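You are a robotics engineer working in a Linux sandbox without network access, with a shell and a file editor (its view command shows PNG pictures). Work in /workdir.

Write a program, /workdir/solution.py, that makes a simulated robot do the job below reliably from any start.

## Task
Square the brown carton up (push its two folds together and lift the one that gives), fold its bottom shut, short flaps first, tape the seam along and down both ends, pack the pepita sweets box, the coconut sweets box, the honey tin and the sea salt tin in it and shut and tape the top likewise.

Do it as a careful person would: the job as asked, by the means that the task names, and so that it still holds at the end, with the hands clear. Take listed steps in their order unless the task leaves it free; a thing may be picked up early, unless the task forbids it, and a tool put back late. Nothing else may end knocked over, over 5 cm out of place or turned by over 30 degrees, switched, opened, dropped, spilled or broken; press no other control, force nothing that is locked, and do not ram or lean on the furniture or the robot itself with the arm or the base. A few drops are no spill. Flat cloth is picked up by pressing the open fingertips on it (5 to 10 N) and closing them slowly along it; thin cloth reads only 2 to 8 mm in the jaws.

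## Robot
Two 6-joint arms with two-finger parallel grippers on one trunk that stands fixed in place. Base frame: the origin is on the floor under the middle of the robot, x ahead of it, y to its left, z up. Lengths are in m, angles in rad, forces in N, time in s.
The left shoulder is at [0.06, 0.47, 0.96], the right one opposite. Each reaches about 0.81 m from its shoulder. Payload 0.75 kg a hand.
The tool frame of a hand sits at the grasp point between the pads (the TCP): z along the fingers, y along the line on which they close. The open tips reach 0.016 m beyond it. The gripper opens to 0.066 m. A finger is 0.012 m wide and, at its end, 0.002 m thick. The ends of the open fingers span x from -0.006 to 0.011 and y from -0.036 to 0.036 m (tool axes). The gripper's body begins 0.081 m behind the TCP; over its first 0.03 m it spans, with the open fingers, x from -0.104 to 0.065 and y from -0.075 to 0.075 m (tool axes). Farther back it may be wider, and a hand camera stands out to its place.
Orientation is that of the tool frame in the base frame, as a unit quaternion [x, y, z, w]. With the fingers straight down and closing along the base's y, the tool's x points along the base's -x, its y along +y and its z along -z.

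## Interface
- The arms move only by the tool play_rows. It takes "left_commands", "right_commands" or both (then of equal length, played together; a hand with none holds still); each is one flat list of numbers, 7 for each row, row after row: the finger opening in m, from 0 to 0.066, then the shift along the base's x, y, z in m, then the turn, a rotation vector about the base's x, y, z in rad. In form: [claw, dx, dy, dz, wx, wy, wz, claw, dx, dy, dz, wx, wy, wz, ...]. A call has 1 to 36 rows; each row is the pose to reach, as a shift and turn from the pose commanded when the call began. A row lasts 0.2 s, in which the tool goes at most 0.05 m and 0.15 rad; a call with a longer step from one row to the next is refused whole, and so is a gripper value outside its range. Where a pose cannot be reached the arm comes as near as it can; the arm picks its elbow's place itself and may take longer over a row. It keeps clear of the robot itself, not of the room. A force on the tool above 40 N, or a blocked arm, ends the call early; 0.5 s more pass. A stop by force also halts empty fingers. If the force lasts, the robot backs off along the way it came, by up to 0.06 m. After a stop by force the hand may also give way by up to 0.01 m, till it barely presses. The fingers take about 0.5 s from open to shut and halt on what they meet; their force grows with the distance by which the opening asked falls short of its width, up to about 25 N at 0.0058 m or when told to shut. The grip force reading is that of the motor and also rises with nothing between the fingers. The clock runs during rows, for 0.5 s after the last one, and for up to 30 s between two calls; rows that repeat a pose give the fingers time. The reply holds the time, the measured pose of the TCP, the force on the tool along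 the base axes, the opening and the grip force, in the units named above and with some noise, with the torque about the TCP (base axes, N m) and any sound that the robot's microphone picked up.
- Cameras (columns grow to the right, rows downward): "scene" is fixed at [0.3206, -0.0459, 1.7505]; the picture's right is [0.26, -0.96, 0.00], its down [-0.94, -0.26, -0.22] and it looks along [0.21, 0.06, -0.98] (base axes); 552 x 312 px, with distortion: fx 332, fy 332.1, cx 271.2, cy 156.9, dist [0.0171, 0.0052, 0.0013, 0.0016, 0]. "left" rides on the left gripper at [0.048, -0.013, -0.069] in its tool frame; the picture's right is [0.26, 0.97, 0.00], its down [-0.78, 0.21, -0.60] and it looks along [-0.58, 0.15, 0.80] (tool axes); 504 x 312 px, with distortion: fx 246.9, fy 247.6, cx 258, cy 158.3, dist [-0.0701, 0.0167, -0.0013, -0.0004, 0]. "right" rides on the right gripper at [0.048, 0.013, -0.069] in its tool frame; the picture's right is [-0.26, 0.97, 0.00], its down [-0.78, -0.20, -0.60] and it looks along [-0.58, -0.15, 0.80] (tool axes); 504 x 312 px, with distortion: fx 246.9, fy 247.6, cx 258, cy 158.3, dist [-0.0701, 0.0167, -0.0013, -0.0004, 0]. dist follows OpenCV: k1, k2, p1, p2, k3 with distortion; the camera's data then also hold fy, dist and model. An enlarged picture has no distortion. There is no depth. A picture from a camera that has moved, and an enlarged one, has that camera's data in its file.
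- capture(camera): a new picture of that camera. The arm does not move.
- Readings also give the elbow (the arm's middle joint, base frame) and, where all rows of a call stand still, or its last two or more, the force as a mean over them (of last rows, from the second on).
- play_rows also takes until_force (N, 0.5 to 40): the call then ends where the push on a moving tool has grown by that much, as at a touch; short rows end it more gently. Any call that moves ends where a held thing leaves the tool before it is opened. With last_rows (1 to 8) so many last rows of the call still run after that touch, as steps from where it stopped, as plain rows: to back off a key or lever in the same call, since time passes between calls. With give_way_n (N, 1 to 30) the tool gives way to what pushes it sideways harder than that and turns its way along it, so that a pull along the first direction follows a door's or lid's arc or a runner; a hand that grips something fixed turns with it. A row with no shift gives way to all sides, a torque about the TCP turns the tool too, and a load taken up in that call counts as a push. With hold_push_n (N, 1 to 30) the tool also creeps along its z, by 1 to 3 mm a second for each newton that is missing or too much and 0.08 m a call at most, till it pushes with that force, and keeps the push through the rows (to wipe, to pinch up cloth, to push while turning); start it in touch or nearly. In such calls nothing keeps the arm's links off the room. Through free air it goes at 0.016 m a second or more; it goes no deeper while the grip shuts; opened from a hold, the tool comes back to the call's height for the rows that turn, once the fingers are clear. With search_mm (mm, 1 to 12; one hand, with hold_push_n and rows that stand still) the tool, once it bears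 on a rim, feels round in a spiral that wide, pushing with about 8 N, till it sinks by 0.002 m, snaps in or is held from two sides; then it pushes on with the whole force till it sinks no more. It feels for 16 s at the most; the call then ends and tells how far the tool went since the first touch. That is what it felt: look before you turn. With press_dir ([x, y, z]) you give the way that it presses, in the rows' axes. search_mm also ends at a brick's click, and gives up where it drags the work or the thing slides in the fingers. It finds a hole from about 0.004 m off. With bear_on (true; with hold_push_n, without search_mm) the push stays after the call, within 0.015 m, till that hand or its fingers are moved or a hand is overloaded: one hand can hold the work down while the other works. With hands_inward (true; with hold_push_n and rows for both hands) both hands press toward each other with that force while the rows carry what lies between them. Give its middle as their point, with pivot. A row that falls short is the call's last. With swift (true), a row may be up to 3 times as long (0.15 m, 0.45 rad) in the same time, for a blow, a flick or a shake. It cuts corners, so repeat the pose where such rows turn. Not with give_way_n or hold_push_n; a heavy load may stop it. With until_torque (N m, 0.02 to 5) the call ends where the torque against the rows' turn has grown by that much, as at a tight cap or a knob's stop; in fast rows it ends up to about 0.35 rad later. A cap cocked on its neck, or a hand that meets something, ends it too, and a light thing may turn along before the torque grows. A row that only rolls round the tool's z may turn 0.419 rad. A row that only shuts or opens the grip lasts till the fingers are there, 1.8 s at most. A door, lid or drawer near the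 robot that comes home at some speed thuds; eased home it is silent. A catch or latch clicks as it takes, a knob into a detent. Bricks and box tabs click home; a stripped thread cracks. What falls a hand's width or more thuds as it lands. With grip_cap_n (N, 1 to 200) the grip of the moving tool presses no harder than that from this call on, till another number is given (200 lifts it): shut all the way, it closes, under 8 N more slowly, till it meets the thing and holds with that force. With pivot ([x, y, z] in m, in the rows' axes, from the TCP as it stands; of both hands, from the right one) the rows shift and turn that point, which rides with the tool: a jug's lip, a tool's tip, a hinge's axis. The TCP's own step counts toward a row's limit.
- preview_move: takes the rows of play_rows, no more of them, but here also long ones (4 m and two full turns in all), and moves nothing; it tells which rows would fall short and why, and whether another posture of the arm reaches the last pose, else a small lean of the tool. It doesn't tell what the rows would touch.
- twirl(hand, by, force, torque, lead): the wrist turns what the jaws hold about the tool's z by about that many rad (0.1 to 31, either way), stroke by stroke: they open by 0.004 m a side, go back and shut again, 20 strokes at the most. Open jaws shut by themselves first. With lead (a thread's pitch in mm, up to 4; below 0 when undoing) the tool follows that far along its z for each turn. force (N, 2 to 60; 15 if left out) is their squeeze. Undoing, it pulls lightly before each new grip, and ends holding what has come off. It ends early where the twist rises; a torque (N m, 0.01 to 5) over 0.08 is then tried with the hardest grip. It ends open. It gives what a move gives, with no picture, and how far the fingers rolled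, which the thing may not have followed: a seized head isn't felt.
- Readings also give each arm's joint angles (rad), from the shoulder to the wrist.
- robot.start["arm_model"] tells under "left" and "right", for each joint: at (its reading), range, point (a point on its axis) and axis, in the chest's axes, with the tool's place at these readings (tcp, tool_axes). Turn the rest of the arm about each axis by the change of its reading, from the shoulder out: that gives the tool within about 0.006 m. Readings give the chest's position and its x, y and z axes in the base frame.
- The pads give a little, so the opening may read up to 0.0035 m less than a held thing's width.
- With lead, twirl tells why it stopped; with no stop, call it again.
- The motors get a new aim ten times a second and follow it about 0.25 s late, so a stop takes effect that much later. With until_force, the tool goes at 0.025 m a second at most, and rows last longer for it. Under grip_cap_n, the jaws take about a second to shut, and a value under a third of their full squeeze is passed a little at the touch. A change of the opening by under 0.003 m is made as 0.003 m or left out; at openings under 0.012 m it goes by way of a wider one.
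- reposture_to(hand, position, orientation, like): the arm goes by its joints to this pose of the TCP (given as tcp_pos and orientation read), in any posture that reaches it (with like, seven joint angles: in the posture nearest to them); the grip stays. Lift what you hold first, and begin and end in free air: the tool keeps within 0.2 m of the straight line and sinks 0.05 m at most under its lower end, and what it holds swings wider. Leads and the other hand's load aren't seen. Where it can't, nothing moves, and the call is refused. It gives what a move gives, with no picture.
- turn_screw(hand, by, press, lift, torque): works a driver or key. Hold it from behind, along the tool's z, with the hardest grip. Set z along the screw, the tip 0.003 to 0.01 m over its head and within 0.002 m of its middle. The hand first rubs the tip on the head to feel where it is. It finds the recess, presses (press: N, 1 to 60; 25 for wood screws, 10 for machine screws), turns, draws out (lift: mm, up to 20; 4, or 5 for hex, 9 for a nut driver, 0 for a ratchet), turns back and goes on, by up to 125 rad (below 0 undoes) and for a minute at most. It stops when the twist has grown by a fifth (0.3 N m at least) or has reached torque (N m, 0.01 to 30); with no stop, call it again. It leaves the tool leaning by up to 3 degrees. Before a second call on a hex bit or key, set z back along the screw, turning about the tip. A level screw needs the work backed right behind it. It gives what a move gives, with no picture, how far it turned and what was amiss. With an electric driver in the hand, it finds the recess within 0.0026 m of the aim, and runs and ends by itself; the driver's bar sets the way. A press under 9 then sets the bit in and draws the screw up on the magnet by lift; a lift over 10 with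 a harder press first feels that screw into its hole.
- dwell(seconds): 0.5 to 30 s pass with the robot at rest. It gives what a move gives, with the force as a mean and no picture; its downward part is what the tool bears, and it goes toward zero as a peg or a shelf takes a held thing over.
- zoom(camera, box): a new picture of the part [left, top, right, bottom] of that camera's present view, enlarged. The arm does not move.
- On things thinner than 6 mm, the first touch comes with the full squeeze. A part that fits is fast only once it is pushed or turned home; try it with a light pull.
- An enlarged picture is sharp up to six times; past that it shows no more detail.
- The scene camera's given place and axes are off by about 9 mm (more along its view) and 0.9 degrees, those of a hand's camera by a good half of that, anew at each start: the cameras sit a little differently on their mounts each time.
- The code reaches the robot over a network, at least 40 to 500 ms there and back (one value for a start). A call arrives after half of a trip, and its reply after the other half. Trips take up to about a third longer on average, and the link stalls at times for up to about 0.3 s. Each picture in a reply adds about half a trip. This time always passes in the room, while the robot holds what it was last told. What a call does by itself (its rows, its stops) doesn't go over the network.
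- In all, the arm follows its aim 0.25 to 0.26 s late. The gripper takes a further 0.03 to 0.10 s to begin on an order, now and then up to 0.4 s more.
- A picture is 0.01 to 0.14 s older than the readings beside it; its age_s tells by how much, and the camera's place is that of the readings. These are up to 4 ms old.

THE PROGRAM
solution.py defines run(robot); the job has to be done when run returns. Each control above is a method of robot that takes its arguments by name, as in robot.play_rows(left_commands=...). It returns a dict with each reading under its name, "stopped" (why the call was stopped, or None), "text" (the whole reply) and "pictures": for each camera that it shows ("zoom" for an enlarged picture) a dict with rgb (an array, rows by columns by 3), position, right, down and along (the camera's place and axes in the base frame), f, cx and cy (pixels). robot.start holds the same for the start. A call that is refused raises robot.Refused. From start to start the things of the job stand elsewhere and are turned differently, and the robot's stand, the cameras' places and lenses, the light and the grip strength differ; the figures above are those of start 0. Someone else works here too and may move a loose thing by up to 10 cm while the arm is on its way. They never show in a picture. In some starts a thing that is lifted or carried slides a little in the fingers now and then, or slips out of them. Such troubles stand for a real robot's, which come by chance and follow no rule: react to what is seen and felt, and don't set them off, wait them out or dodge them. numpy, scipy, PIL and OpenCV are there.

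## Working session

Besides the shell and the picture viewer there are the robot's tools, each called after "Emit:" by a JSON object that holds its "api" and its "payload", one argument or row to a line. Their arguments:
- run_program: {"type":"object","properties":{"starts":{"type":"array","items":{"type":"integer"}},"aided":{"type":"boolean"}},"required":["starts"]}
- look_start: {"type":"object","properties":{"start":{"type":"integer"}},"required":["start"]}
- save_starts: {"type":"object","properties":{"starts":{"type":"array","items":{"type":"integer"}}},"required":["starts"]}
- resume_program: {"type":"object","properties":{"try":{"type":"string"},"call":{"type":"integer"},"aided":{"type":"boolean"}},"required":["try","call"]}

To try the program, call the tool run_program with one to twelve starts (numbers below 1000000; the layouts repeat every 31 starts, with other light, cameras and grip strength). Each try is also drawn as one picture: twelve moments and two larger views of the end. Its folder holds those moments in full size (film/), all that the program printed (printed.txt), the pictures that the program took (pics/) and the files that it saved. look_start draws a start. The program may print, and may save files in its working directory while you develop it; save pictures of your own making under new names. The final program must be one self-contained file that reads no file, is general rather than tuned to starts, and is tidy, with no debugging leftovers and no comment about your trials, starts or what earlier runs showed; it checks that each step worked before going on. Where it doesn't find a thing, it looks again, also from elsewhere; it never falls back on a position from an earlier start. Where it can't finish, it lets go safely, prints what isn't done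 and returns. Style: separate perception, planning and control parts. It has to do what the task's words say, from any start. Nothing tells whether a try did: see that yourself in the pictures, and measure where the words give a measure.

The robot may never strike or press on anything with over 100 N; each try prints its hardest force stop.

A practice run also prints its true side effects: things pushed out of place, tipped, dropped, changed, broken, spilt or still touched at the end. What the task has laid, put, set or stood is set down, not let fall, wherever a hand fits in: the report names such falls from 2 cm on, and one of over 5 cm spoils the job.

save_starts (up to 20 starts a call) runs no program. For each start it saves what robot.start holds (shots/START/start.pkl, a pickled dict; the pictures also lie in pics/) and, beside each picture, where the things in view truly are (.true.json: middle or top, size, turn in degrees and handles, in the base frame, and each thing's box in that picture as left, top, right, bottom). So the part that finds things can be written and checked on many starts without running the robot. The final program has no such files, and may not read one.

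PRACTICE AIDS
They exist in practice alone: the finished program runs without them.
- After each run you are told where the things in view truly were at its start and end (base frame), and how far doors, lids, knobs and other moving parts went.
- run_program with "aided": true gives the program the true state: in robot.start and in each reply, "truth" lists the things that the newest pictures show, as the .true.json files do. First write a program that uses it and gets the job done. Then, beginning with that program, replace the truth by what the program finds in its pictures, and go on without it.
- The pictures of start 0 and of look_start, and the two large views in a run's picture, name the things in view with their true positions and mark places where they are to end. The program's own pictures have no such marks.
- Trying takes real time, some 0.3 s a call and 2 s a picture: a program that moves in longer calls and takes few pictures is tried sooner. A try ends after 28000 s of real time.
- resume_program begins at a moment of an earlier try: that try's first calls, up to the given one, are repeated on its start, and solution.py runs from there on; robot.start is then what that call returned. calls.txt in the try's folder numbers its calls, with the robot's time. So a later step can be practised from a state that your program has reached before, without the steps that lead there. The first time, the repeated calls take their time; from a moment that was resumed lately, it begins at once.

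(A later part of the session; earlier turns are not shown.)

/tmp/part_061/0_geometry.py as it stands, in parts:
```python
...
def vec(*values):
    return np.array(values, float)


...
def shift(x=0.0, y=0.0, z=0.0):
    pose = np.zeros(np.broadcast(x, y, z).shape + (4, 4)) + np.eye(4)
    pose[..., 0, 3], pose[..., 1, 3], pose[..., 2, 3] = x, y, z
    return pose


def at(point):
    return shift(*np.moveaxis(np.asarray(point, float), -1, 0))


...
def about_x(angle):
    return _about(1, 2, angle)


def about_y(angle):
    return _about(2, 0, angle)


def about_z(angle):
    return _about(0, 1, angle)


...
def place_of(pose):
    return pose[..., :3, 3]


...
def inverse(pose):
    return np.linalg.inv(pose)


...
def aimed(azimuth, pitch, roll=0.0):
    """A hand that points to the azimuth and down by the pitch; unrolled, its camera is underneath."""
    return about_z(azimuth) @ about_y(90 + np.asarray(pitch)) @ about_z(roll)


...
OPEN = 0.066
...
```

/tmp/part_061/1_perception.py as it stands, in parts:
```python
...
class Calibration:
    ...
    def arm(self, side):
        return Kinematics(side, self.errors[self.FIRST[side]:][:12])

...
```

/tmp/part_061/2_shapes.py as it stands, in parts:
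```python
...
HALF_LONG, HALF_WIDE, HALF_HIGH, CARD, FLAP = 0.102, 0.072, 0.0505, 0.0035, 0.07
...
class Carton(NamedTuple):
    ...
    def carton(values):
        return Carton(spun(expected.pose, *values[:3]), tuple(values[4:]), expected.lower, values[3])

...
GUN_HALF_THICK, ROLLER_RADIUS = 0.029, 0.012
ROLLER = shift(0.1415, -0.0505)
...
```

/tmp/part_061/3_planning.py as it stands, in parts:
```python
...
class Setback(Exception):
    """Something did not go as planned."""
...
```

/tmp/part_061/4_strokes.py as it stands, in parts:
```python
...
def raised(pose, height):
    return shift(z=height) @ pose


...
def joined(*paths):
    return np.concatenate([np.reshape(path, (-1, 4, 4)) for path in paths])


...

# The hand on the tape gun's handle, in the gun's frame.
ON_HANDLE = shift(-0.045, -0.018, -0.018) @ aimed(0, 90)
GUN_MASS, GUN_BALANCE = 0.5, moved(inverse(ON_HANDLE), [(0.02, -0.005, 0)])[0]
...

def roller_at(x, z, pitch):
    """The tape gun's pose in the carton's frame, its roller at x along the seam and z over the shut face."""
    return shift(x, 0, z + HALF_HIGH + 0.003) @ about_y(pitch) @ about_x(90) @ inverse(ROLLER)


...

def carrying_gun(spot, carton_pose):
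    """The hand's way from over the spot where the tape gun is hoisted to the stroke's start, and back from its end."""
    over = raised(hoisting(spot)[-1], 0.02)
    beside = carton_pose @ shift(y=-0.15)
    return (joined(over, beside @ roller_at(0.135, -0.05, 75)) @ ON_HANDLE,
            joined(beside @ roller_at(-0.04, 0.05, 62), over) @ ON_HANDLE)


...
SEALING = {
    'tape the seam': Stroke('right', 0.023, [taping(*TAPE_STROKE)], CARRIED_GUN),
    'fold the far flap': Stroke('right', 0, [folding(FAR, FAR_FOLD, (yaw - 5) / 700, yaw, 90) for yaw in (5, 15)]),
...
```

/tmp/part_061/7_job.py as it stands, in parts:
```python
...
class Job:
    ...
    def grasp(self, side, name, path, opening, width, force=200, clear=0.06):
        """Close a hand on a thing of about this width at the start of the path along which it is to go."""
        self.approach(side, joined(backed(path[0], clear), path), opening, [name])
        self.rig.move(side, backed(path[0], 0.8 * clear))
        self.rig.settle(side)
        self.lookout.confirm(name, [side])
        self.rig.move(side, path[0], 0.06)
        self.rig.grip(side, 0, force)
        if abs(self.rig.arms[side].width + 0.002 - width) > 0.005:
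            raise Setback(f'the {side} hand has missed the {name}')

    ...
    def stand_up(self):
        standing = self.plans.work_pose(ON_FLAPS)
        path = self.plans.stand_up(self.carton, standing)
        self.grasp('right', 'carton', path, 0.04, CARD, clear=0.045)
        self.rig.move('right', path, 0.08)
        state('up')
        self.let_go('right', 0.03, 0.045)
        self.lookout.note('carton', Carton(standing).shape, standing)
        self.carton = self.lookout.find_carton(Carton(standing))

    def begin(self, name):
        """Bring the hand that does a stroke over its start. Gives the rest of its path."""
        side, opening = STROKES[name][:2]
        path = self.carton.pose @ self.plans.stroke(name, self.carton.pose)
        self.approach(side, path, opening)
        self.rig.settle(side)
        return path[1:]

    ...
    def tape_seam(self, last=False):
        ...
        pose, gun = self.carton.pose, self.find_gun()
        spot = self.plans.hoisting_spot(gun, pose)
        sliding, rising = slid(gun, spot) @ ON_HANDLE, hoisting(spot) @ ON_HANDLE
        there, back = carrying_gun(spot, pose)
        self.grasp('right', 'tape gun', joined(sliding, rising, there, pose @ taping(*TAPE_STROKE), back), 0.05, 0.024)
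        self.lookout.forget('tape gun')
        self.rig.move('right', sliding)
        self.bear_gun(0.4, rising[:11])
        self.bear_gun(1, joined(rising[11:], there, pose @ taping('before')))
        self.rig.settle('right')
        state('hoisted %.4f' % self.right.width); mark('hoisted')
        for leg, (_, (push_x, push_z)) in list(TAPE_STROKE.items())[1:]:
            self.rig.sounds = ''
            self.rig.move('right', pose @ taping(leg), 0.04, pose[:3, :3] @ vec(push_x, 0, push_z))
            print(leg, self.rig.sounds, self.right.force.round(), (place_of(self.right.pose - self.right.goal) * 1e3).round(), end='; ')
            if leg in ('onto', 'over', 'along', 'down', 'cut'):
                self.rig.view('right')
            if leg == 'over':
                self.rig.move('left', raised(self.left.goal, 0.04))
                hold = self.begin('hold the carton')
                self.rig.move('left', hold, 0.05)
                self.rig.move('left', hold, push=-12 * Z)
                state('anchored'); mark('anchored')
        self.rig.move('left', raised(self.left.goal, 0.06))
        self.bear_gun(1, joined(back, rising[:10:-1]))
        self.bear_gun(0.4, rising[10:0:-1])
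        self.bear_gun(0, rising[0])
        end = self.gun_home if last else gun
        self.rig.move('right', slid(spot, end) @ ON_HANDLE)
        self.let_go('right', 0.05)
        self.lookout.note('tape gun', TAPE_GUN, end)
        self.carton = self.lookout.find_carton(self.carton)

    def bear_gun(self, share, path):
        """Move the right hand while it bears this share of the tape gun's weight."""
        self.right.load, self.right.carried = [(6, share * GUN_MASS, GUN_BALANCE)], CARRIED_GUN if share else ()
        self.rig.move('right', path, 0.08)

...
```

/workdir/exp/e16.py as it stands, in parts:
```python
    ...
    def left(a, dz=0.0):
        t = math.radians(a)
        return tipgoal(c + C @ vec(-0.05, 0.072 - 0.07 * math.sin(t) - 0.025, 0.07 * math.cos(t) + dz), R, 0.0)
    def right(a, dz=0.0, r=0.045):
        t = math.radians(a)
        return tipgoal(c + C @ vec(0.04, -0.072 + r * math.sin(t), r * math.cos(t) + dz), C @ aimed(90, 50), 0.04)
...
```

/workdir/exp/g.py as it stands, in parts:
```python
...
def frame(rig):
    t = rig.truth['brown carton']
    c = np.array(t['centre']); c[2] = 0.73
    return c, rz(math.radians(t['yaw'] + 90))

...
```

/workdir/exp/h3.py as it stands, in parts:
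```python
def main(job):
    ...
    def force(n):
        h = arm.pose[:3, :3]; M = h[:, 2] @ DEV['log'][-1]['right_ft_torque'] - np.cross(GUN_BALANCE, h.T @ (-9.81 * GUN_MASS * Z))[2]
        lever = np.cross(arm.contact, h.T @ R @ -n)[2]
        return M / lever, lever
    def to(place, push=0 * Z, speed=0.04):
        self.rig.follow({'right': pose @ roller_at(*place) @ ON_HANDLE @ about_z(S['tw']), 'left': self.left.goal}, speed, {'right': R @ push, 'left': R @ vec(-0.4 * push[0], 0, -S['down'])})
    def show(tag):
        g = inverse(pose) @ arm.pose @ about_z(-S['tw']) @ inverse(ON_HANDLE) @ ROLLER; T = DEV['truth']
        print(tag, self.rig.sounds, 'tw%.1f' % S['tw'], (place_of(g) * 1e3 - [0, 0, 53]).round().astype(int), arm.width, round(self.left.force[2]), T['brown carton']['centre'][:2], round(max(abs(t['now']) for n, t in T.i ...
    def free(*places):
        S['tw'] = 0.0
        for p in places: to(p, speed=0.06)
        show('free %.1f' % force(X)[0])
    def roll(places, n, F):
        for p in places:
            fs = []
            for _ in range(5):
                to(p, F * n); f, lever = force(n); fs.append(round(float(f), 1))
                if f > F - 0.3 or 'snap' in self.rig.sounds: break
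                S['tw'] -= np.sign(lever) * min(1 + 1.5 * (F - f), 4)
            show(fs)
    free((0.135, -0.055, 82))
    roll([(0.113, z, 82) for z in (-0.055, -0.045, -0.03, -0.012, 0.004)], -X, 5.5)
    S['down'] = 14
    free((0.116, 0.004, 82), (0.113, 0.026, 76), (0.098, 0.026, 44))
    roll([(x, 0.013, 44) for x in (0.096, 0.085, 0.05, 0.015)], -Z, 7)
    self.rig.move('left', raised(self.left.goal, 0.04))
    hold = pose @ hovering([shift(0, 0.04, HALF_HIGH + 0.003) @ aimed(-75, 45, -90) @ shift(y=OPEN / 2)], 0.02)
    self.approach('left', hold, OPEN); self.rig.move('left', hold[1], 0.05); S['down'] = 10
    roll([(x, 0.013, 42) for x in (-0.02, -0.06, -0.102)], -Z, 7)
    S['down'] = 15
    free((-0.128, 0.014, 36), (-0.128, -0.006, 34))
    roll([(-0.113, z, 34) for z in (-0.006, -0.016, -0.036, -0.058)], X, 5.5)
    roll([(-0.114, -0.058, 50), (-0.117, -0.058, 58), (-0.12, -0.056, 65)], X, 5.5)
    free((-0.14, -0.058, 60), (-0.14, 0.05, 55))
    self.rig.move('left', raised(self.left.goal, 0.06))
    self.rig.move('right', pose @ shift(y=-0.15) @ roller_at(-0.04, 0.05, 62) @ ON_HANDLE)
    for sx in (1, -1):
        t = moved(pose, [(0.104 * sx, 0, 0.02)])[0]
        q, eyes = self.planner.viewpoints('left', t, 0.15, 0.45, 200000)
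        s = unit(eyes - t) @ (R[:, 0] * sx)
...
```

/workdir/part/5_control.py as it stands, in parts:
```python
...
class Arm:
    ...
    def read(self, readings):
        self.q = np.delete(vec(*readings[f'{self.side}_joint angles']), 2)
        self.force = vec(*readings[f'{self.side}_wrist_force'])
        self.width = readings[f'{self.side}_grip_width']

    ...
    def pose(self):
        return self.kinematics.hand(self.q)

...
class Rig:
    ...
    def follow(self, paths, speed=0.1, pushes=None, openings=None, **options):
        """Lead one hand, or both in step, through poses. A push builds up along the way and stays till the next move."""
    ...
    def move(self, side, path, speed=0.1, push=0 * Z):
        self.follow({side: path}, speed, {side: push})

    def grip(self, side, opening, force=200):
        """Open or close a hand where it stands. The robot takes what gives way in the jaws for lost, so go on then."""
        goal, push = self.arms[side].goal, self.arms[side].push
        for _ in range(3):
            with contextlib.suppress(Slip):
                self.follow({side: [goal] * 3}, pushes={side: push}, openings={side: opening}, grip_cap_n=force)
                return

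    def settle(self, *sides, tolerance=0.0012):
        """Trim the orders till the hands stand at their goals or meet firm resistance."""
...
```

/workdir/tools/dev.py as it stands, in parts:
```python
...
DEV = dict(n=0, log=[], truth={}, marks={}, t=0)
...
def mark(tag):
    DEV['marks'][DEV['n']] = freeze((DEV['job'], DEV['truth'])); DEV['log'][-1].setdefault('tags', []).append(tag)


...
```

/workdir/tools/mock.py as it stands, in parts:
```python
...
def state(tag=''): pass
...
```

Emit:
{"api": "resume_program", "payload": {
  "try": "061_start5",
  "call": 303,
  "aided": true
}}

```text
start 5: the program ran to its end; ended at 534 s after 61 calls; force stops 0; side effects: pc gun is still touched; picture: runs/066_start5/film.png
truly, at the start (base frame, m): brown carton middle [0.459, -0.212, 0.732], turned -96.0 degrees; pepita sweets box middle [0.574, 0.115, 0.753], turned -171.0 degrees; brown carton inside top [0.414, -0.206, 0.803], turned -96.0 degrees; coconut sweets box middle [0.449, 0.184, 0.758], turned -163.0 degrees; honey tin middle [0.551, 0.208, 0.759], turned -167.0 degrees; sea salt tin middle [0.471, 0.09, 0.759], turned -167.0 degrees; brown carton left wall middle [0.462, -0.182, 0.738], turned to 2.0 degrees (shut 90.0, open 0.0); brown carton left bottom flap middle [0.38, -0.172, 0.738], turned to 0.0 degrees (shut 90.0, open 0.0); brown carton front bottom flap middle [0.373, -0.202, 0.732], turned to 0.0 degrees (shut 90.0, open 0.0); brown carton left top flap middle [0.544, -0.191, 0.738], turned to 0.0 degrees (shut 90.0, open 0.0); brown carton front top flap middle [0.544, -0.221, 0.732], turned to 0.0 degrees (shut 90.0, open 0.0); brown carton back wall middle [0.443, -0.351, 0.741], turned to 178.0 degrees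 (shut 90.0, open 0.0); brown carton back bottom flap middle [0.357, -0.341, 0.741], turned to 0.0 degrees (shut 90.0, open 0.0); brown carton back top flap middle [0.529, -0.36, 0.741], turned to 0.0 degrees (shut 90.0, open 0.0); parts board middle [0.514, 0.15, 0.734], turned -167.0 degrees; red tape gun middle [0.492, -0.574, 0.759], turned -2.0 degrees
truly, at the end (base frame, m): brown carton middle [0.397, -0.012, 0.851], turned 176.0 degrees; pepita sweets box middle [0.574, 0.115, 0.753], turned -171.0 degrees; brown carton inside top [0.392, -0.084, 0.896], turned 176.0 degrees; coconut sweets box middle [0.449, 0.184, 0.758], turned -163.0 degrees; honey tin middle [0.551, 0.208, 0.759], turned -167.0 degrees; sea salt tin middle [0.471, 0.09, 0.759], turned -167.0 degrees; red tape gun middle [0.364, -0.226, 1.081], turned -1.0 degrees; brown carton right bottom flap middle [0.326, -0.08, 0.897], turned to 92.3 degrees (shut 90.0, open 0.0); brown carton right wall middle [0.29, -0.077, 0.851], turned to 89.6 degrees (shut 90.0, open 0.0); brown carton front bottom flap middle [0.395, -0.048, 0.902], turned to 89.9 degrees (shut 90.0, open 0.0); brown carton back bottom flap middle [0.389, -0.12, 0.902], turned to 90.1 degrees (shut 90.0, open 0.0); brown carton right top flap middle [0.29, -0.077, 0.769], turned to -0.0 degrees (shut 90.0, open 0.0); brown carton back wall middle [0.386, -0.156, 0.851], turned to 90.4 degrees (shut 90.0, open 0.0); brown carton left bottom flap middle [0.458, -0.089, 0.898], turned to 89.8 degrees (shut 90.0, open 0.0); brown carton front top flap middle [0.397, -0.014, 0.765], turned to 1.8 degrees (shut 90.0, open 0.0); brown carton back top flap middle [0.386, -0.156, 0.765], turned to 0.0 degrees (shut 90.0, open 0.0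)
truly, parts that move: brown carton left wall turns from 90 (shut) to 0 (open) degrees: 2 at the start, 2 to 89.6 on the way, 89.6 at the end; brown carton left bottom flap turns from 90 (shut) to 0 (open) degrees: 0 at the start, 0 to 90 on the way, 89.8 at the end; brown carton front bottom flap turns from 90 (shut) to 0 (open) degrees: 0 at the start, 0 to 90.1 on the way, 89.9 at the end; brown carton left top flap turns from 90 (shut) to 0 (open) degrees: 0 at the start, 0 to 0 on the way, 0 at the end; brown carton front top flap turns from 90 (shut) to 0 (open) degrees: 0 at the start, 0 to 1.8 on the way, 1.8 at the end; brown carton back wall turns from 90 (shut) to 0 (open) degrees: 178 at the start, 90.4 to 178 on the way, 90.4 at the end; brown carton back bottom flap turns from 90 (shut) to 0 (open) degrees: 0 at the start, 0 to 90.4 on the way, 90.1 at the end; brown carton back top flap turns from 90 (shut) to 0 (open) degrees: 0 at the start, -0.3 to 1 on the way, 0 at the end
free -0.0  tw0.0 [137  -2 -54] 0.0217 14 [0.439, -0.017] 1
[4.0, 5.3]  tw3.2 [114   2 -61] 0.0223 15 [0.439, -0.018] 1
[4.7, 5.4]  tw5.4 [115   1 -53] 0.0226 16 [0.439, -0.018] 1
[5.6] rip tw5.4 [113   1 -38] 0.0227 15 [0.439, -0.018] 1
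[4.4, 5.6]  tw8.0 [116   2 -18] 0.0233 14 [0.439, -0.018] 1
[5.3] rip tw8.0 [113   2  -4] 0.0234 15 [0.439, -0.018] 1
free 0.3  tw0.0 [96  0 19] 0.0217 4 [0.439, -0.018] 1
[7.7] rip tw0.0 [100  -1  14] 0.0217 4 [0.439, -0.018] 1
[8.2]  tw0.0 [96 -9  9] 0.0217 4 [0.434, -0.017] 1
[8.6]  tw0.0 [ 64 -10  10] 0.0217 4 [0.402, -0.017] 1
[6.2, 8.2] rip tw2.1 [19  1 19] 0.0218 5 [0.401, -0.017] 1
[8.0] rip tw2.1 [-15   1  20] 0.0217 9 [0.398, -0.014] 1
[7.7] rip tw2.1 [-56   2  20] 0.0218 8 [0.398, -0.014] 1
[7.7] rip tw2.1 [-98   1  20] 0.0218 8 [0.398, -0.014] 1
free -9.1 rip tw0.0 [-127    9   12] 0.0218 11 [0.398, -0.014] 1
[-8.5, -1.9, 0.5, 0.5, -0.2] ripsnap tw-16.0 [-98  -5  -3] 0.0217 12 [0.398, -0.014] 1
[0.6, -0.2, 0.5, 0.2, 0.1]  tw-36.0 [-107  -10  -30] 0.0217 12 [0.398, -0.014] 1
[1.4, 1.7, 8.6]  tw-44.0 [-99 -10 -41] 0.0217 11 [0.398, -0.014] 1
[15.4]  tw-44.0 [-98 -11 -60] 0.0217 12 [0.398, -0.014] 1
[0.0, 0.8, 2.5, 0.2, 21.4]  tw-60.0 [-100   -9  -60] 0.0217 12 [0.398, -0.014] 1
[-1.1, 1.1, 1.5, -3.0, -7.2]  tw-72.0 [-116   -7  -63] 0.0217 12 [0.398, -0.014] 1
[-4.6, 117.1]  tw-76.0 [-107   -7  -56] 0.0217 12 [0.398, -0.014] 1
free 0.2 riprip tw0.0 [-142    0   48] 0.0217 13 [0.398, -0.014] 1
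calls 364 t 534.2
```

```bash
cd /workdir
python3 -c "
import cv2,numpy as np,glob
a=[cv2.resize(cv2.imread(f),None,fx=1.6,fy=1.6,interpolation=cv2.INTER_CUBIC) for f in sorted(glob.glob('runs/066_start5/pics/*.png'))]
cv2.imwrite('/tmp/a.png',np.hstack(a))"
```

```text
(no output)
```

View /tmp/a.png

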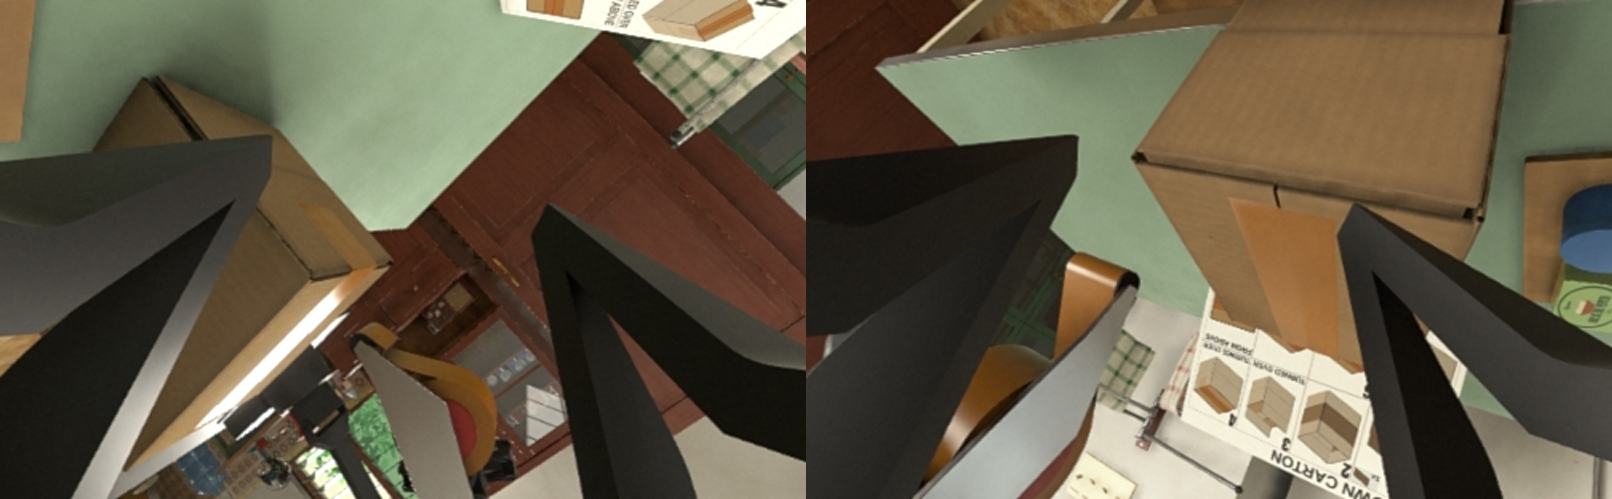

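```bash
cd /workdir; python3 - <<'E'
s=open('exp/h3.py').read()
a=s.index("    def to(place"); b=s.index("    def show")
s=s[:a]+'''    S['hold'] = ON_HANDLE; S['drift'] = 0 * Z
    def to(place, push=0 * Z, speed=0.04, y=0):
        goal = shift(y=y) @ roller_at(*place) @ S['hold'] @ about_z(S['tw'])
        self.rig.follow({'right': pose @ at(S['drift']) @ goal, 'left': self.left.goal}, speed, {'right': R @ push, 'left': R @ vec(-0.4 * push[0], 0, -S['down'])})
        miss = place_of(goal - inverse(pose) @ arm.pose)
        S['drift'] = np.clip(S['drift'] + 0.7 * miss, -0.01, 0.01) * (np.abs(push) < 3)
'''+s[b:]
s=s.replace("@ inverse(ON_HANDLE) @ ROLLER; T","@ inverse(S['hold']) @ ROLLER; T")
a=s.index("    free((0.135"); b=s.index("    self.rig.move('left', raised(self.left.goal, 0.04))")
s=s[:a]+'''    free((0.135, 0.03, 82)); to((0.08, 0.03, 82), y=-0.045); to((0.08, 0.014, 82), -4 * Z, y=-0.045); show('feel')
    S['hold'] = shift(-(inverse(pose) @ arm.pose)[2, 3] + (roller_at(0.08, 0.012, 82) @ ON_HANDLE)[2, 3]) @ ON_HANDLE
    to((0.08, 0.03, 82), y=-0.045); free((0.135, 0.03, 82), (0.135, -0.055, 82))
    roll([(0.113, z, 82) for z in (-0.055, -0.04, -0.025, -0.01, 0.003)], -X, 5.5)
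    tw = S['tw']
    for k, x, z, px, pz in ((0.6, 0.11, 0.009, -4, -1), (0.2, 0.104, 0.012, -3, -2), (0, 0.096, 0.012, -2, -4), (0, 0.088, 0.012, -2, -7)):
        S['tw'] = k * tw; to((x, z, 82), vec(px, 0, pz)); show('corner %.1f %.0f' % (force(-X)[0], arm.force[2]))
    to((0.07, 0.011, 46), -7 * Z); show('pitched')
    roll([(x, 0.012, 44) for x in (0.06, 0.04, 0.015)], -Z, 7)
'''+s[b:]
s=s.replace("roll([(x, 0.013, 42) for x in (-0.02, -0.06, -0.102)], -Z, 7)","roll([(x, 0.012, 42) for x in (-0.02, -0.06, -0.1)], -Z, 7)")
s=s.replace("free((-0.128, 0.014, 36), (-0.128, -0.006, 34))","free((-0.126, 0.012, 36), (-0.126, -0.001, 34))").replace("for z in (-0.006, -0.016,","for z in (-0.001, -0.016,")
s=s.replace("S['tw'] -= np.sign(lever) * min(1 + 1.5 * (F - f), 4)","S['tw'] = np.clip(S['tw'] - np.sign(lever) * min(1 + 1.5 * (F - f), 4), -20, 20)")
open('exp/h3.py','w').write(s)
E
tools/mk exp/h3.py 61/5:303
```

```text
(no output)
```

Emit:
{"api": "resume_program", "payload": {
  "try": "061_start5",
  "call": 303,
  "aided": true
}}

```text
start 5: the program ran to its end; ended at 492 s after 29 calls; force stops 1, the hardest at 60 N; side effects: pc carton back bottom is still touched; pc gun is still touched; picture: runs/067_start5/film.png
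truly, at the start (base frame, m): brown carton middle [0.459, -0.212, 0.732], turned -96.0 degrees; pepita sweets box middle [0.574, 0.115, 0.753], turned -171.0 degrees; brown carton inside top [0.414, -0.206, 0.803], turned -96.0 degrees; coconut sweets box middle [0.449, 0.184, 0.758], turned -163.0 degrees; honey tin middle [0.551, 0.208, 0.759], turned -167.0 degrees; sea salt tin middle [0.471, 0.09, 0.759], turned -167.0 degrees; brown carton left wall middle [0.462, -0.182, 0.738], turned to 2.0 degrees (shut 90.0, open 0.0); brown carton left bottom flap middle [0.38, -0.172, 0.738], turned to 0.0 degrees (shut 90.0, open 0.0); brown carton front bottom flap middle [0.373, -0.202, 0.732], turned to 0.0 degrees (shut 90.0, open 0.0); brown carton left top flap middle [0.544, -0.191, 0.738], turned to 0.0 degrees (shut 90.0, open 0.0); brown carton front top flap middle [0.544, -0.221, 0.732], turned to 0.0 degrees (shut 90.0, open 0.0); brown carton back wall middle [0.443, -0.351, 0.741], turned to 178.0 degrees (shut 90.0, open 0.0); brown carton back bottom flap middle [0.357, -0.341, 0.741], turned to 0.0 degrees (shut 90.0, open 0.0); brown carton back top flap middle [0.529, -0.36, 0.741], turned to 0.0 degrees (shut 90.0, open 0.0); parts board middle [0.514, 0.15, 0.734], turned -167.0 degrees; red tape gun middle [0.492, -0.574, 0.759], turned -2.0 degrees
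truly, at the end (base frame, m): pepita sweets box middle [0.574, 0.115, 0.753], turned -171.0 degrees; brown carton inside top [0.428, -0.066, 0.896], turned 176.0 degrees; coconut sweets box middle [0.449, 0.184, 0.758], turned -163.0 degrees; honey tin middle [0.551, 0.208, 0.759], turned -167.0 degrees; sea salt tin middle [0.471, 0.09, 0.759], turned -167.0 degrees; brown carton right bottom flap middle [0.359, -0.063, 0.897], turned to 92.3 degrees (shut 90.0, open 0.0); brown carton back bottom flap middle [0.42, -0.102, 0.902], turned to 90.4 degrees (shut 90.0, open 0.0); red tape gun middle [0.393, -0.094, 1.051], turned -9.0 degrees; brown carton front bottom flap middle [0.431, -0.03, 0.902], turned to 90.4 degrees (shut 90.0, open 0.0); brown carton right wall middle [0.324, -0.059, 0.852], turned to 87.5 degrees (shut 90.0, open 0.0); brown carton back wall middle [0.417, -0.138, 0.851], turned to 92.5 degrees (shut 90.0, open 0.0); brown carton left bottom flap middle [0.492, -0.07, 0.898], turned to 90.1 degrees (shut 90.0, open 0.0); brown carton right top flap middle [0.324, -0.059, 0.769], turned to -0.0 degrees (shut 90.0, open 0.0); brown carton back top flap middle [0.417, -0.142, 0.765], turned to -6.9 degrees (shut 90.0, open 0.0); parts board middle [0.514, 0.15, 0.734], turned -167.0 degrees
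truly, parts that move: brown carton left wall turns from 90 (shut) to 0 (open) degrees: 2 at the start, 2 to 87.5 on the way, 87.5 at the end; brown carton left bottom flap turns from 90 (shut) to 0 (open) degrees: 0 at the start, 0 to 90.1 on the way, 90.1 at the end; brown carton front bottom flap turns from 90 (shut) to 0 (open) degrees: 0 at the start, 0 to 90.4 on the way, 90.4 at the end; brown carton left top flap turns from 90 (shut) to 0 (open) degrees: 0 at the start, 0 to 0 on the way, 0 at the end; brown carton front top flap turns from 90 (shut) to 0 (open) degrees: 0 at the start, 0 to 0 on the way, 0 at the end; brown carton back wall turns from 90 (shut) to 0 (open) degrees: 178 at the start, 92.5 to 178 on the way, 92.5 at the end; brown carton back bottom flap turns from 90 (shut) to 0 (open) degrees: 0 at the start, 0 to 90.4 on the way, 90.4 at the end; brown carton back top flap turns from 90 (shut) to 0 (open) degrees: 0 at the start, -7 to 2.8 on the way, -6.9 at the end
free -0.1  tw0.0 [135  -1  22] 0.0217 13 [0.439, -0.017] 1
feel  tw0.0 [ 78 -47  17] 0.0217 14 [0.439, -0.017] 1
free -0.0  tw0.0 [131   3 -50] 0.0217 14 [0.439, -0.017] 1
[3.9, 5.4]  tw3.4 [112   0 -56] 0.0226 13 [0.439, -0.017] 1
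[4.5, 5.1, 5.7] rip tw7.4 [116  -2 -38] 0.0231 14 [0.439, -0.017] 1
[5.2, 5.8] rip tw8.9 [115  -2 -27] 0.0235 14 [0.439, -0.017] 1
[4.8, 5.9] rip tw11.0 [118  -2  -5] 0.0239 14 [0.439, -0.017] 1
[3.0, 7.0] rip tw15.0 [118   2   7] 0.0248 14 [0.439, -0.017] 1
corner 0.8 -4  tw9.0 [104   0   3] 0.0244 13 [0.439, -0.016] 1
corner 0.9 -4  tw3.0 [99 -3  9] 0.0229 14 [0.439, -0.017] 1
corner 1.3 -3  tw0.0 [95 -5  9] 0.0224 16 [0.439, -0.017] 1
corner 4.4 0  tw0.0 [95 -6  9] 0.0224 14 [0.439, -0.017] 1
pitched rip, rip tw0.0 [68  1  7] 0.0226 14 [0.431, -0.018] 3
[4.1, 9.4] rip tw4.0 [60 -1 15] 0.0226 15 [0.431, -0.018] 3
[7.0]  tw4.0 [42  0 14] 0.0226 14 [0.431, -0.018] 3
[6.0, 11.5] rip tw6.5 [21 -2 19] 0.0226 16 [0.431, -0.018] 3
332 SETBACK stopped in row 6 (left hand): the force on the tool passed its limit at 60 N (the readings are from after the stop); the commanded pose is now the measured one approach:1595>go>travel

calls 332 t 491.9
```

```bash
cd /workdir
python3 - <<'E'
import re
p='part/4_strokes.py'; s=open(p).read()
s=s.replace("ON_HANDLE = shift(-0.045, -0.018, -0.018) @ aimed(0, 90)","ON_HANDLE = shift(-0.045, -0.018, -0.027) @ aimed(0, 90)")
s=s.replace("# The hand on the tape gun's handle, in the gun's frame.","# The hand on the tape gun's handle, in the gun's frame. The deeper the grip, the more twist it bears.")
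a=s.index("def roller_at"); b=s.index("def carrying_gun")
s=s[:a]+'''def roller_at(x, z, pitch, y=0.0):
    """The tape gun's pose in the carton's frame, its roller at x along the seam and z over the shut face."""
    return shift(x, y, z + HALF_HIGH + 0.003) @ about_y(pitch) @ about_x(90) @ inverse(ROLLER)


# The legs of the tape gun's stroke, with the roller's places as for roller_at.
TAPE_STROKE = {'to the far wall': [(0.135, 0.03, 82), (0.135, -0.058, 82), (0.125, -0.058, 82)],
               'up': [(0.113, z, 82) for z in (-0.058, -0.04, -0.02, 0.002)],
               'to the top': [(0.116, 0.004, 82), (0.113, 0.028, 76), (0.092, 0.028, 44), (0.092, 0.018, 44)],
               'over': [(x, 0.012, 44) for x in (0.092, 0.075, 0.045, 0.015)],
               'along': [(x, 0.012, 42) for x in (0.015, -0.02, -0.06, -0.096)],
               'to the near wall': [(-0.1, 0.015, 42), (-0.128, 0.013, 36), (-0.128, -0.001, 34), (-0.12, -0.001, 34)],
               'down': [(-0.113, z, 34) for z in (-0.001, -0.02, -0.04, -0.062)],
               'cut': [(-0.114, -0.062, 50), (-0.117, -0.062, 58), (-0.12, -0.06, 65)],
               'off': [(-0.142, -0.06, 60), (-0.142, 0.05, 55)]}


def taping():
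    return roller_at(*np.transpose(sum(TAPE_STROKE.values(), []))) @ ON_HANDLE


'''+s[b:]
s=s.replace("taping(*TAPE_STROKE)","taping()").replace("beside @ roller_at(0.135, -0.05, 75)","beside @ roller_at(0.07, 0.035, 75)")
open(p,'w').write(s)
p='part/5_control.py'; s=open(p).read()
s=s.replace("        self.width = readings[","        self.torque = vec(*readings[f'{self.side}_ft_torque'])\n        self.width = readings[")
s+='''class Taper:
    """Leads the tape gun in the right hand over the carton, which the left hand holds down."""

    def __init__(self, rig, carton_pose):
        self.rig, self.frame, self.axes = rig, carton_pose, carton_pose[:3, :3]
        self.left, self.right = rig.arms.values()
        self.hold, self.twist, self.drift = ON_HANDLE, 0.0, np.zeros(3)

    def move(self, place, push=0 * Z):
        """Bring the roller to a place. Gives how far from it the hand has ended, which the next move makes up for."""
        goal = roller_at(*place) @ self.hold @ about_z(self.twist)
        self.rig.follow({'left': self.left.goal, 'right': self.frame @ at(self.drift) @ goal}, 0.05,
                        {'left': self.axes @ vec(-0.4 * push[0], 0, -19), 'right': self.axes @ push})
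        miss = place_of(inverse(self.frame) @ self.right.pose - goal)
        self.drift = np.clip(self.drift - 0.7 * miss, -0.01, 0.01) * (push == 0)
        return miss

    def fly(self, places):
        self.twist = 0.0
        for place in places:
            self.move(place)

    def feel_top(self):
        """Touch the carton beside the seam, where no tape is drawn, to learn where the fingers have the handle."""
        above, on = ((0.07, z, 82, -0.047) for z in (0.03, ROLLER_RADIUS))
        self.fly([above])
        high = self.move(on, -3 * Z)[2]
        print('felt %.1f' % (high * 1e3), self.right.width, end=' ')
        self.hold = shift(-high) @ self.hold
        self.fly([above])

    def bearing(self, way):
        """The roller's push along a way, as the wrist's torque tells it, and that push's lever."""
        into_hand = self.right.pose[:3, :3].T
        torque = (into_hand @ self.right.torque - np.cross(GUN_BALANCE, into_hand @ (-9.81 * GUN_MASS * Z)))[2]
        lever = np.cross(self.right.contact, into_hand @ self.axes @ -way)[2]
        return torque / lever, lever

    def press(self, place, way, force):
        """Roll to a place. The handle gives in the fingers, so the wrist twists on till the roller bears there."""
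        for gain in (4, 7, 10, 10, 10, 0):
            miss = self.move(place, force * way)
            borne, lever = self.bearing(way)
            print('%.1f' % borne, end=',')
            if borne > force - 0.3 or 'snap' in self.rig.sounds:
                break
            self.twist = np.clip(self.twist - np.clip(gain * lever * (force + 0.4 - borne), -4, 4), -20, 20)
        print('tw%.0f' % self.twist, (miss * 1e3).round().astype(int), round(self.right.width * 1e4), self.rig.sounds, end='; ')
        return miss

    def roll(self, places, way, force):
        """Lay tape through the places. It rips as it unrolls, so a silent stretch is rolled again harder."""
        self.rig.sounds = ''
        self.press(places[0], way, force)
        for start, end in zip(places, places[1:]):
            for _ in range(3):
                self.press(end, way, force)
                if self.rig.sounds:
                    break
                force += 0.5
                self.press(start, way, force)
            else:
                raise Setback('the tape does not stick')
            self.rig.sounds = ''
        print(DEV['truth']['brown carton']['centre'])

    def cut(self):
        """Tilt the blade onto the tape. Tells whether it was heard to part."""
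        for place in TAPE_STROKE['cut']:
            if 'snap' not in self.rig.sounds:
                self.press(place, X, 5.5)
        self.fly(TAPE_STROKE['off'])
        print('off', self.rig.sounds)
        return 'snap' in self.rig.sounds


'''
open(p,'w').write(s)
p='part/7_job.py'; s=open(p).read()
a=s.index("        self.bear_gun(1, joined(rising[11:], there"); b=s.index("        self.rig.move('left', raised(self.left.goal, 0.06))\n        self.bear_gun(1, joined(back")
s=s[:a]+'''        self.bear_gun(1, joined(rising[11:], there))
        state('hoisted %.4f' % self.right.width); mark('hoisted')
        self.lay_tape()
'''+s[b:]
s=s.replace("taping(*TAPE_STROKE)","taping()")
s=s.replace("    def bear_gun(","""    def lay_tape(self):
        taper = Taper(self.rig, self.carton.pose)
        taper.feel_top()
        taper.fly(TAPE_STROKE['to the far wall'])
        taper.roll(TAPE_STROKE['up'], -X, 5.2)
        taper.fly(TAPE_STROKE['to the top'])
        taper.roll(TAPE_STROKE['over'], -Z, 6)
        self.rig.move('left', raised(self.left.goal, 0.04))
        self.rig.move('left', self.begin('hold the carton'), 0.05)
        taper.roll(TAPE_STROKE['along'], -Z, 6)
        taper.fly(TAPE_STROKE['to the near wall'])
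        taper.roll(TAPE_STROKE['down'], X, 5.2)
        taper.cut()

    def bear_gun(""")
s=s.replace("        self.rig.move('right', path, 0.08)\n\n    def turn_over","        self.right.contact = place_of(inverse(ON_HANDLE) @ ROLLER) * bool(share)\n        self.rig.move('right', path, 0.08)\n\n    def turn_over")
s=s.replace("        self.rig.move(side, path[0], 0.06)\n        self.rig.grip(side, 0, force)","        self.rig.move(side, path[0], 0.06)\n        self.rig.settle(side)\n        self.rig.grip(side, 0, force)")
open(p,'w').write(s)
E
grep -n "taping\|TAPE_STROKE" part/4z_plans.py; tools/mk; time tools/dry 9 18 2 2>&1 | cut -c1-220 | tail -20; cat tools/mock.py
```

```text
39:        """The ease of shutting and taping the carton in this pose, and of turning it over if it stands on its flaps."""
126:            yield 4 * self.ease('right', joined(hoisting(spot) @ ON_HANDLE, there, carton_pose @ taping(*TAPE_STROKE), back),

calls 260 t 452
-- 18 look_around make_room seat [0.0, 0.0] square_up stand_up creased creased nipped shut_flaps before tape   File "solution.py", line 815, in least
    for ease in eases:
                ^^^^^
  File "solution.py", line 1232, in eases
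    yield 4 * self.ease('right', joined(hoisting(spot) @ ON_HANDLE, there, carton_pose @ taping(*TAPE_STROKE), back),
                                                                                         ~~~~~~^^^^^^^^^^^^^^
TypeError: taping() takes 0 positional arguments but 9 were given

calls 248 t 425
-- 2 look_around make_room seat [-0.0, 0.0] square_up stand_up creased creased nipped shut_flaps before tape   File "solution.py", line 815, in least
    for ease in eases:
                ^^^^^
  File "solution.py", line 1232, in eases
    yield 4 * self.ease('right', joined(hoisting(spot) @ ON_HANDLE, there, carton_pose @ taping(*TAPE_STROKE), back),
                                                                                         ~~~~~~^^^^^^^^^^^^^^
TypeError: taping() takes 0 positional arguments but 9 were given

calls 260 t 453
class Mock:
    class Refused(Exception): pass
    def __init__(s, st):
        s.st = st; s.start = pickle.load(open('/workdir/shots/%d/start.pkl' % st, 'rb')); s.r = dict(s.start, stopped=None, heard='rip snap'); s.t = 0
        s.r['truth'] = json.load(open('/workdir/shots/3/pics/000_scene.true.json'))['things']; s.held = {k: 0 for k in SIDES}
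    def out(s):
        for k, a in DEV['job'].rig.arms.items():
            s.r[k + '_joint angles'] = np.insert(a.goal_q, 2, 0)
            if a.opening > s.held[k]: s.held[k] = 0
            s.r[k + '_grip_width'] = max(a.opening, s.held[k])
        return dict(s.r, t=round(s.t))
    def play_rows(s, **kw):
        for k in SIDES:
            if k + '_commands' in kw:
                rows = np.reshape(kw[k + '_commands'], (-1, 7)); assert np.isfinite(rows).all() and 0 <= rows[0, 0] <= OPEN
                f = sys._getframe()
                while f and f.f_code.co_name != 'grasp': f = f.f_back
                if f and rows[0, 0] == 0: s.held[k] = f.f_locals['width'] - .002
        s.t += .7 + .2 * len(rows); return s.out()
    def reposture_to(s, **kw): s.t += 2.5; return s.out()
    def dwell(s, seconds): s.t += seconds; return s.out()
    def capture(s, camera): s.t += 1; return dict(pictures=s.start['pictures'])
    def zoom(s, camera, box): s.t += 1; return dict(pictures=dict(zoom=s.start['pictures'][camera]))
def calibrated(views): return Calibration(), None, 0
Lookout.take_stock = lambda self, *a: furnish(self, self.rig.robot.r.st)
def located(shape, views, around, *a, **k): return sys._getframe(1).f_locals['last'], 1
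def measured_carton(expected, *a): return expected, 1
Lookout.confirm = lambda *a: None
def state(tag=''): pass
def compare(tag=''): print(tag, end=' ')
real	0m27.392s
user	0m27.023s
sys	0m0.567s
```

```bash
cd /workdir; sed -i 's/taping(\*TAPE_STROKE)/taping()/' part/4z_plans.py; cat >> tools/mock.py <<'E'

def print(*a, **k):
    if sys._getframe(1).f_code.co_name not in ('press', 'roll', 'feel_top', 'cut', 'square_up'): __import__('builtins').print(*a, **k)
E
tools/mk; time tools/dry 9 18 2 2>&1 | cut -c1-220 | tail -20
```

```text
-- 9 look_around make_room square_up stand_up creased creased nipped shut_flaps before tape tape_seam turn_over calls 340 t 609
-- 18 look_around make_room square_up stand_up creased creased nipped shut_flaps before tape tape_seam turn_over calls 328 t 581
-- 2 look_around make_room square_up stand_up creased creased nipped shut_flaps before tape tape_seam turn_over calls 344 t 618
real	0m31.388s
user	0m30.923s
sys	0m0.649s
```

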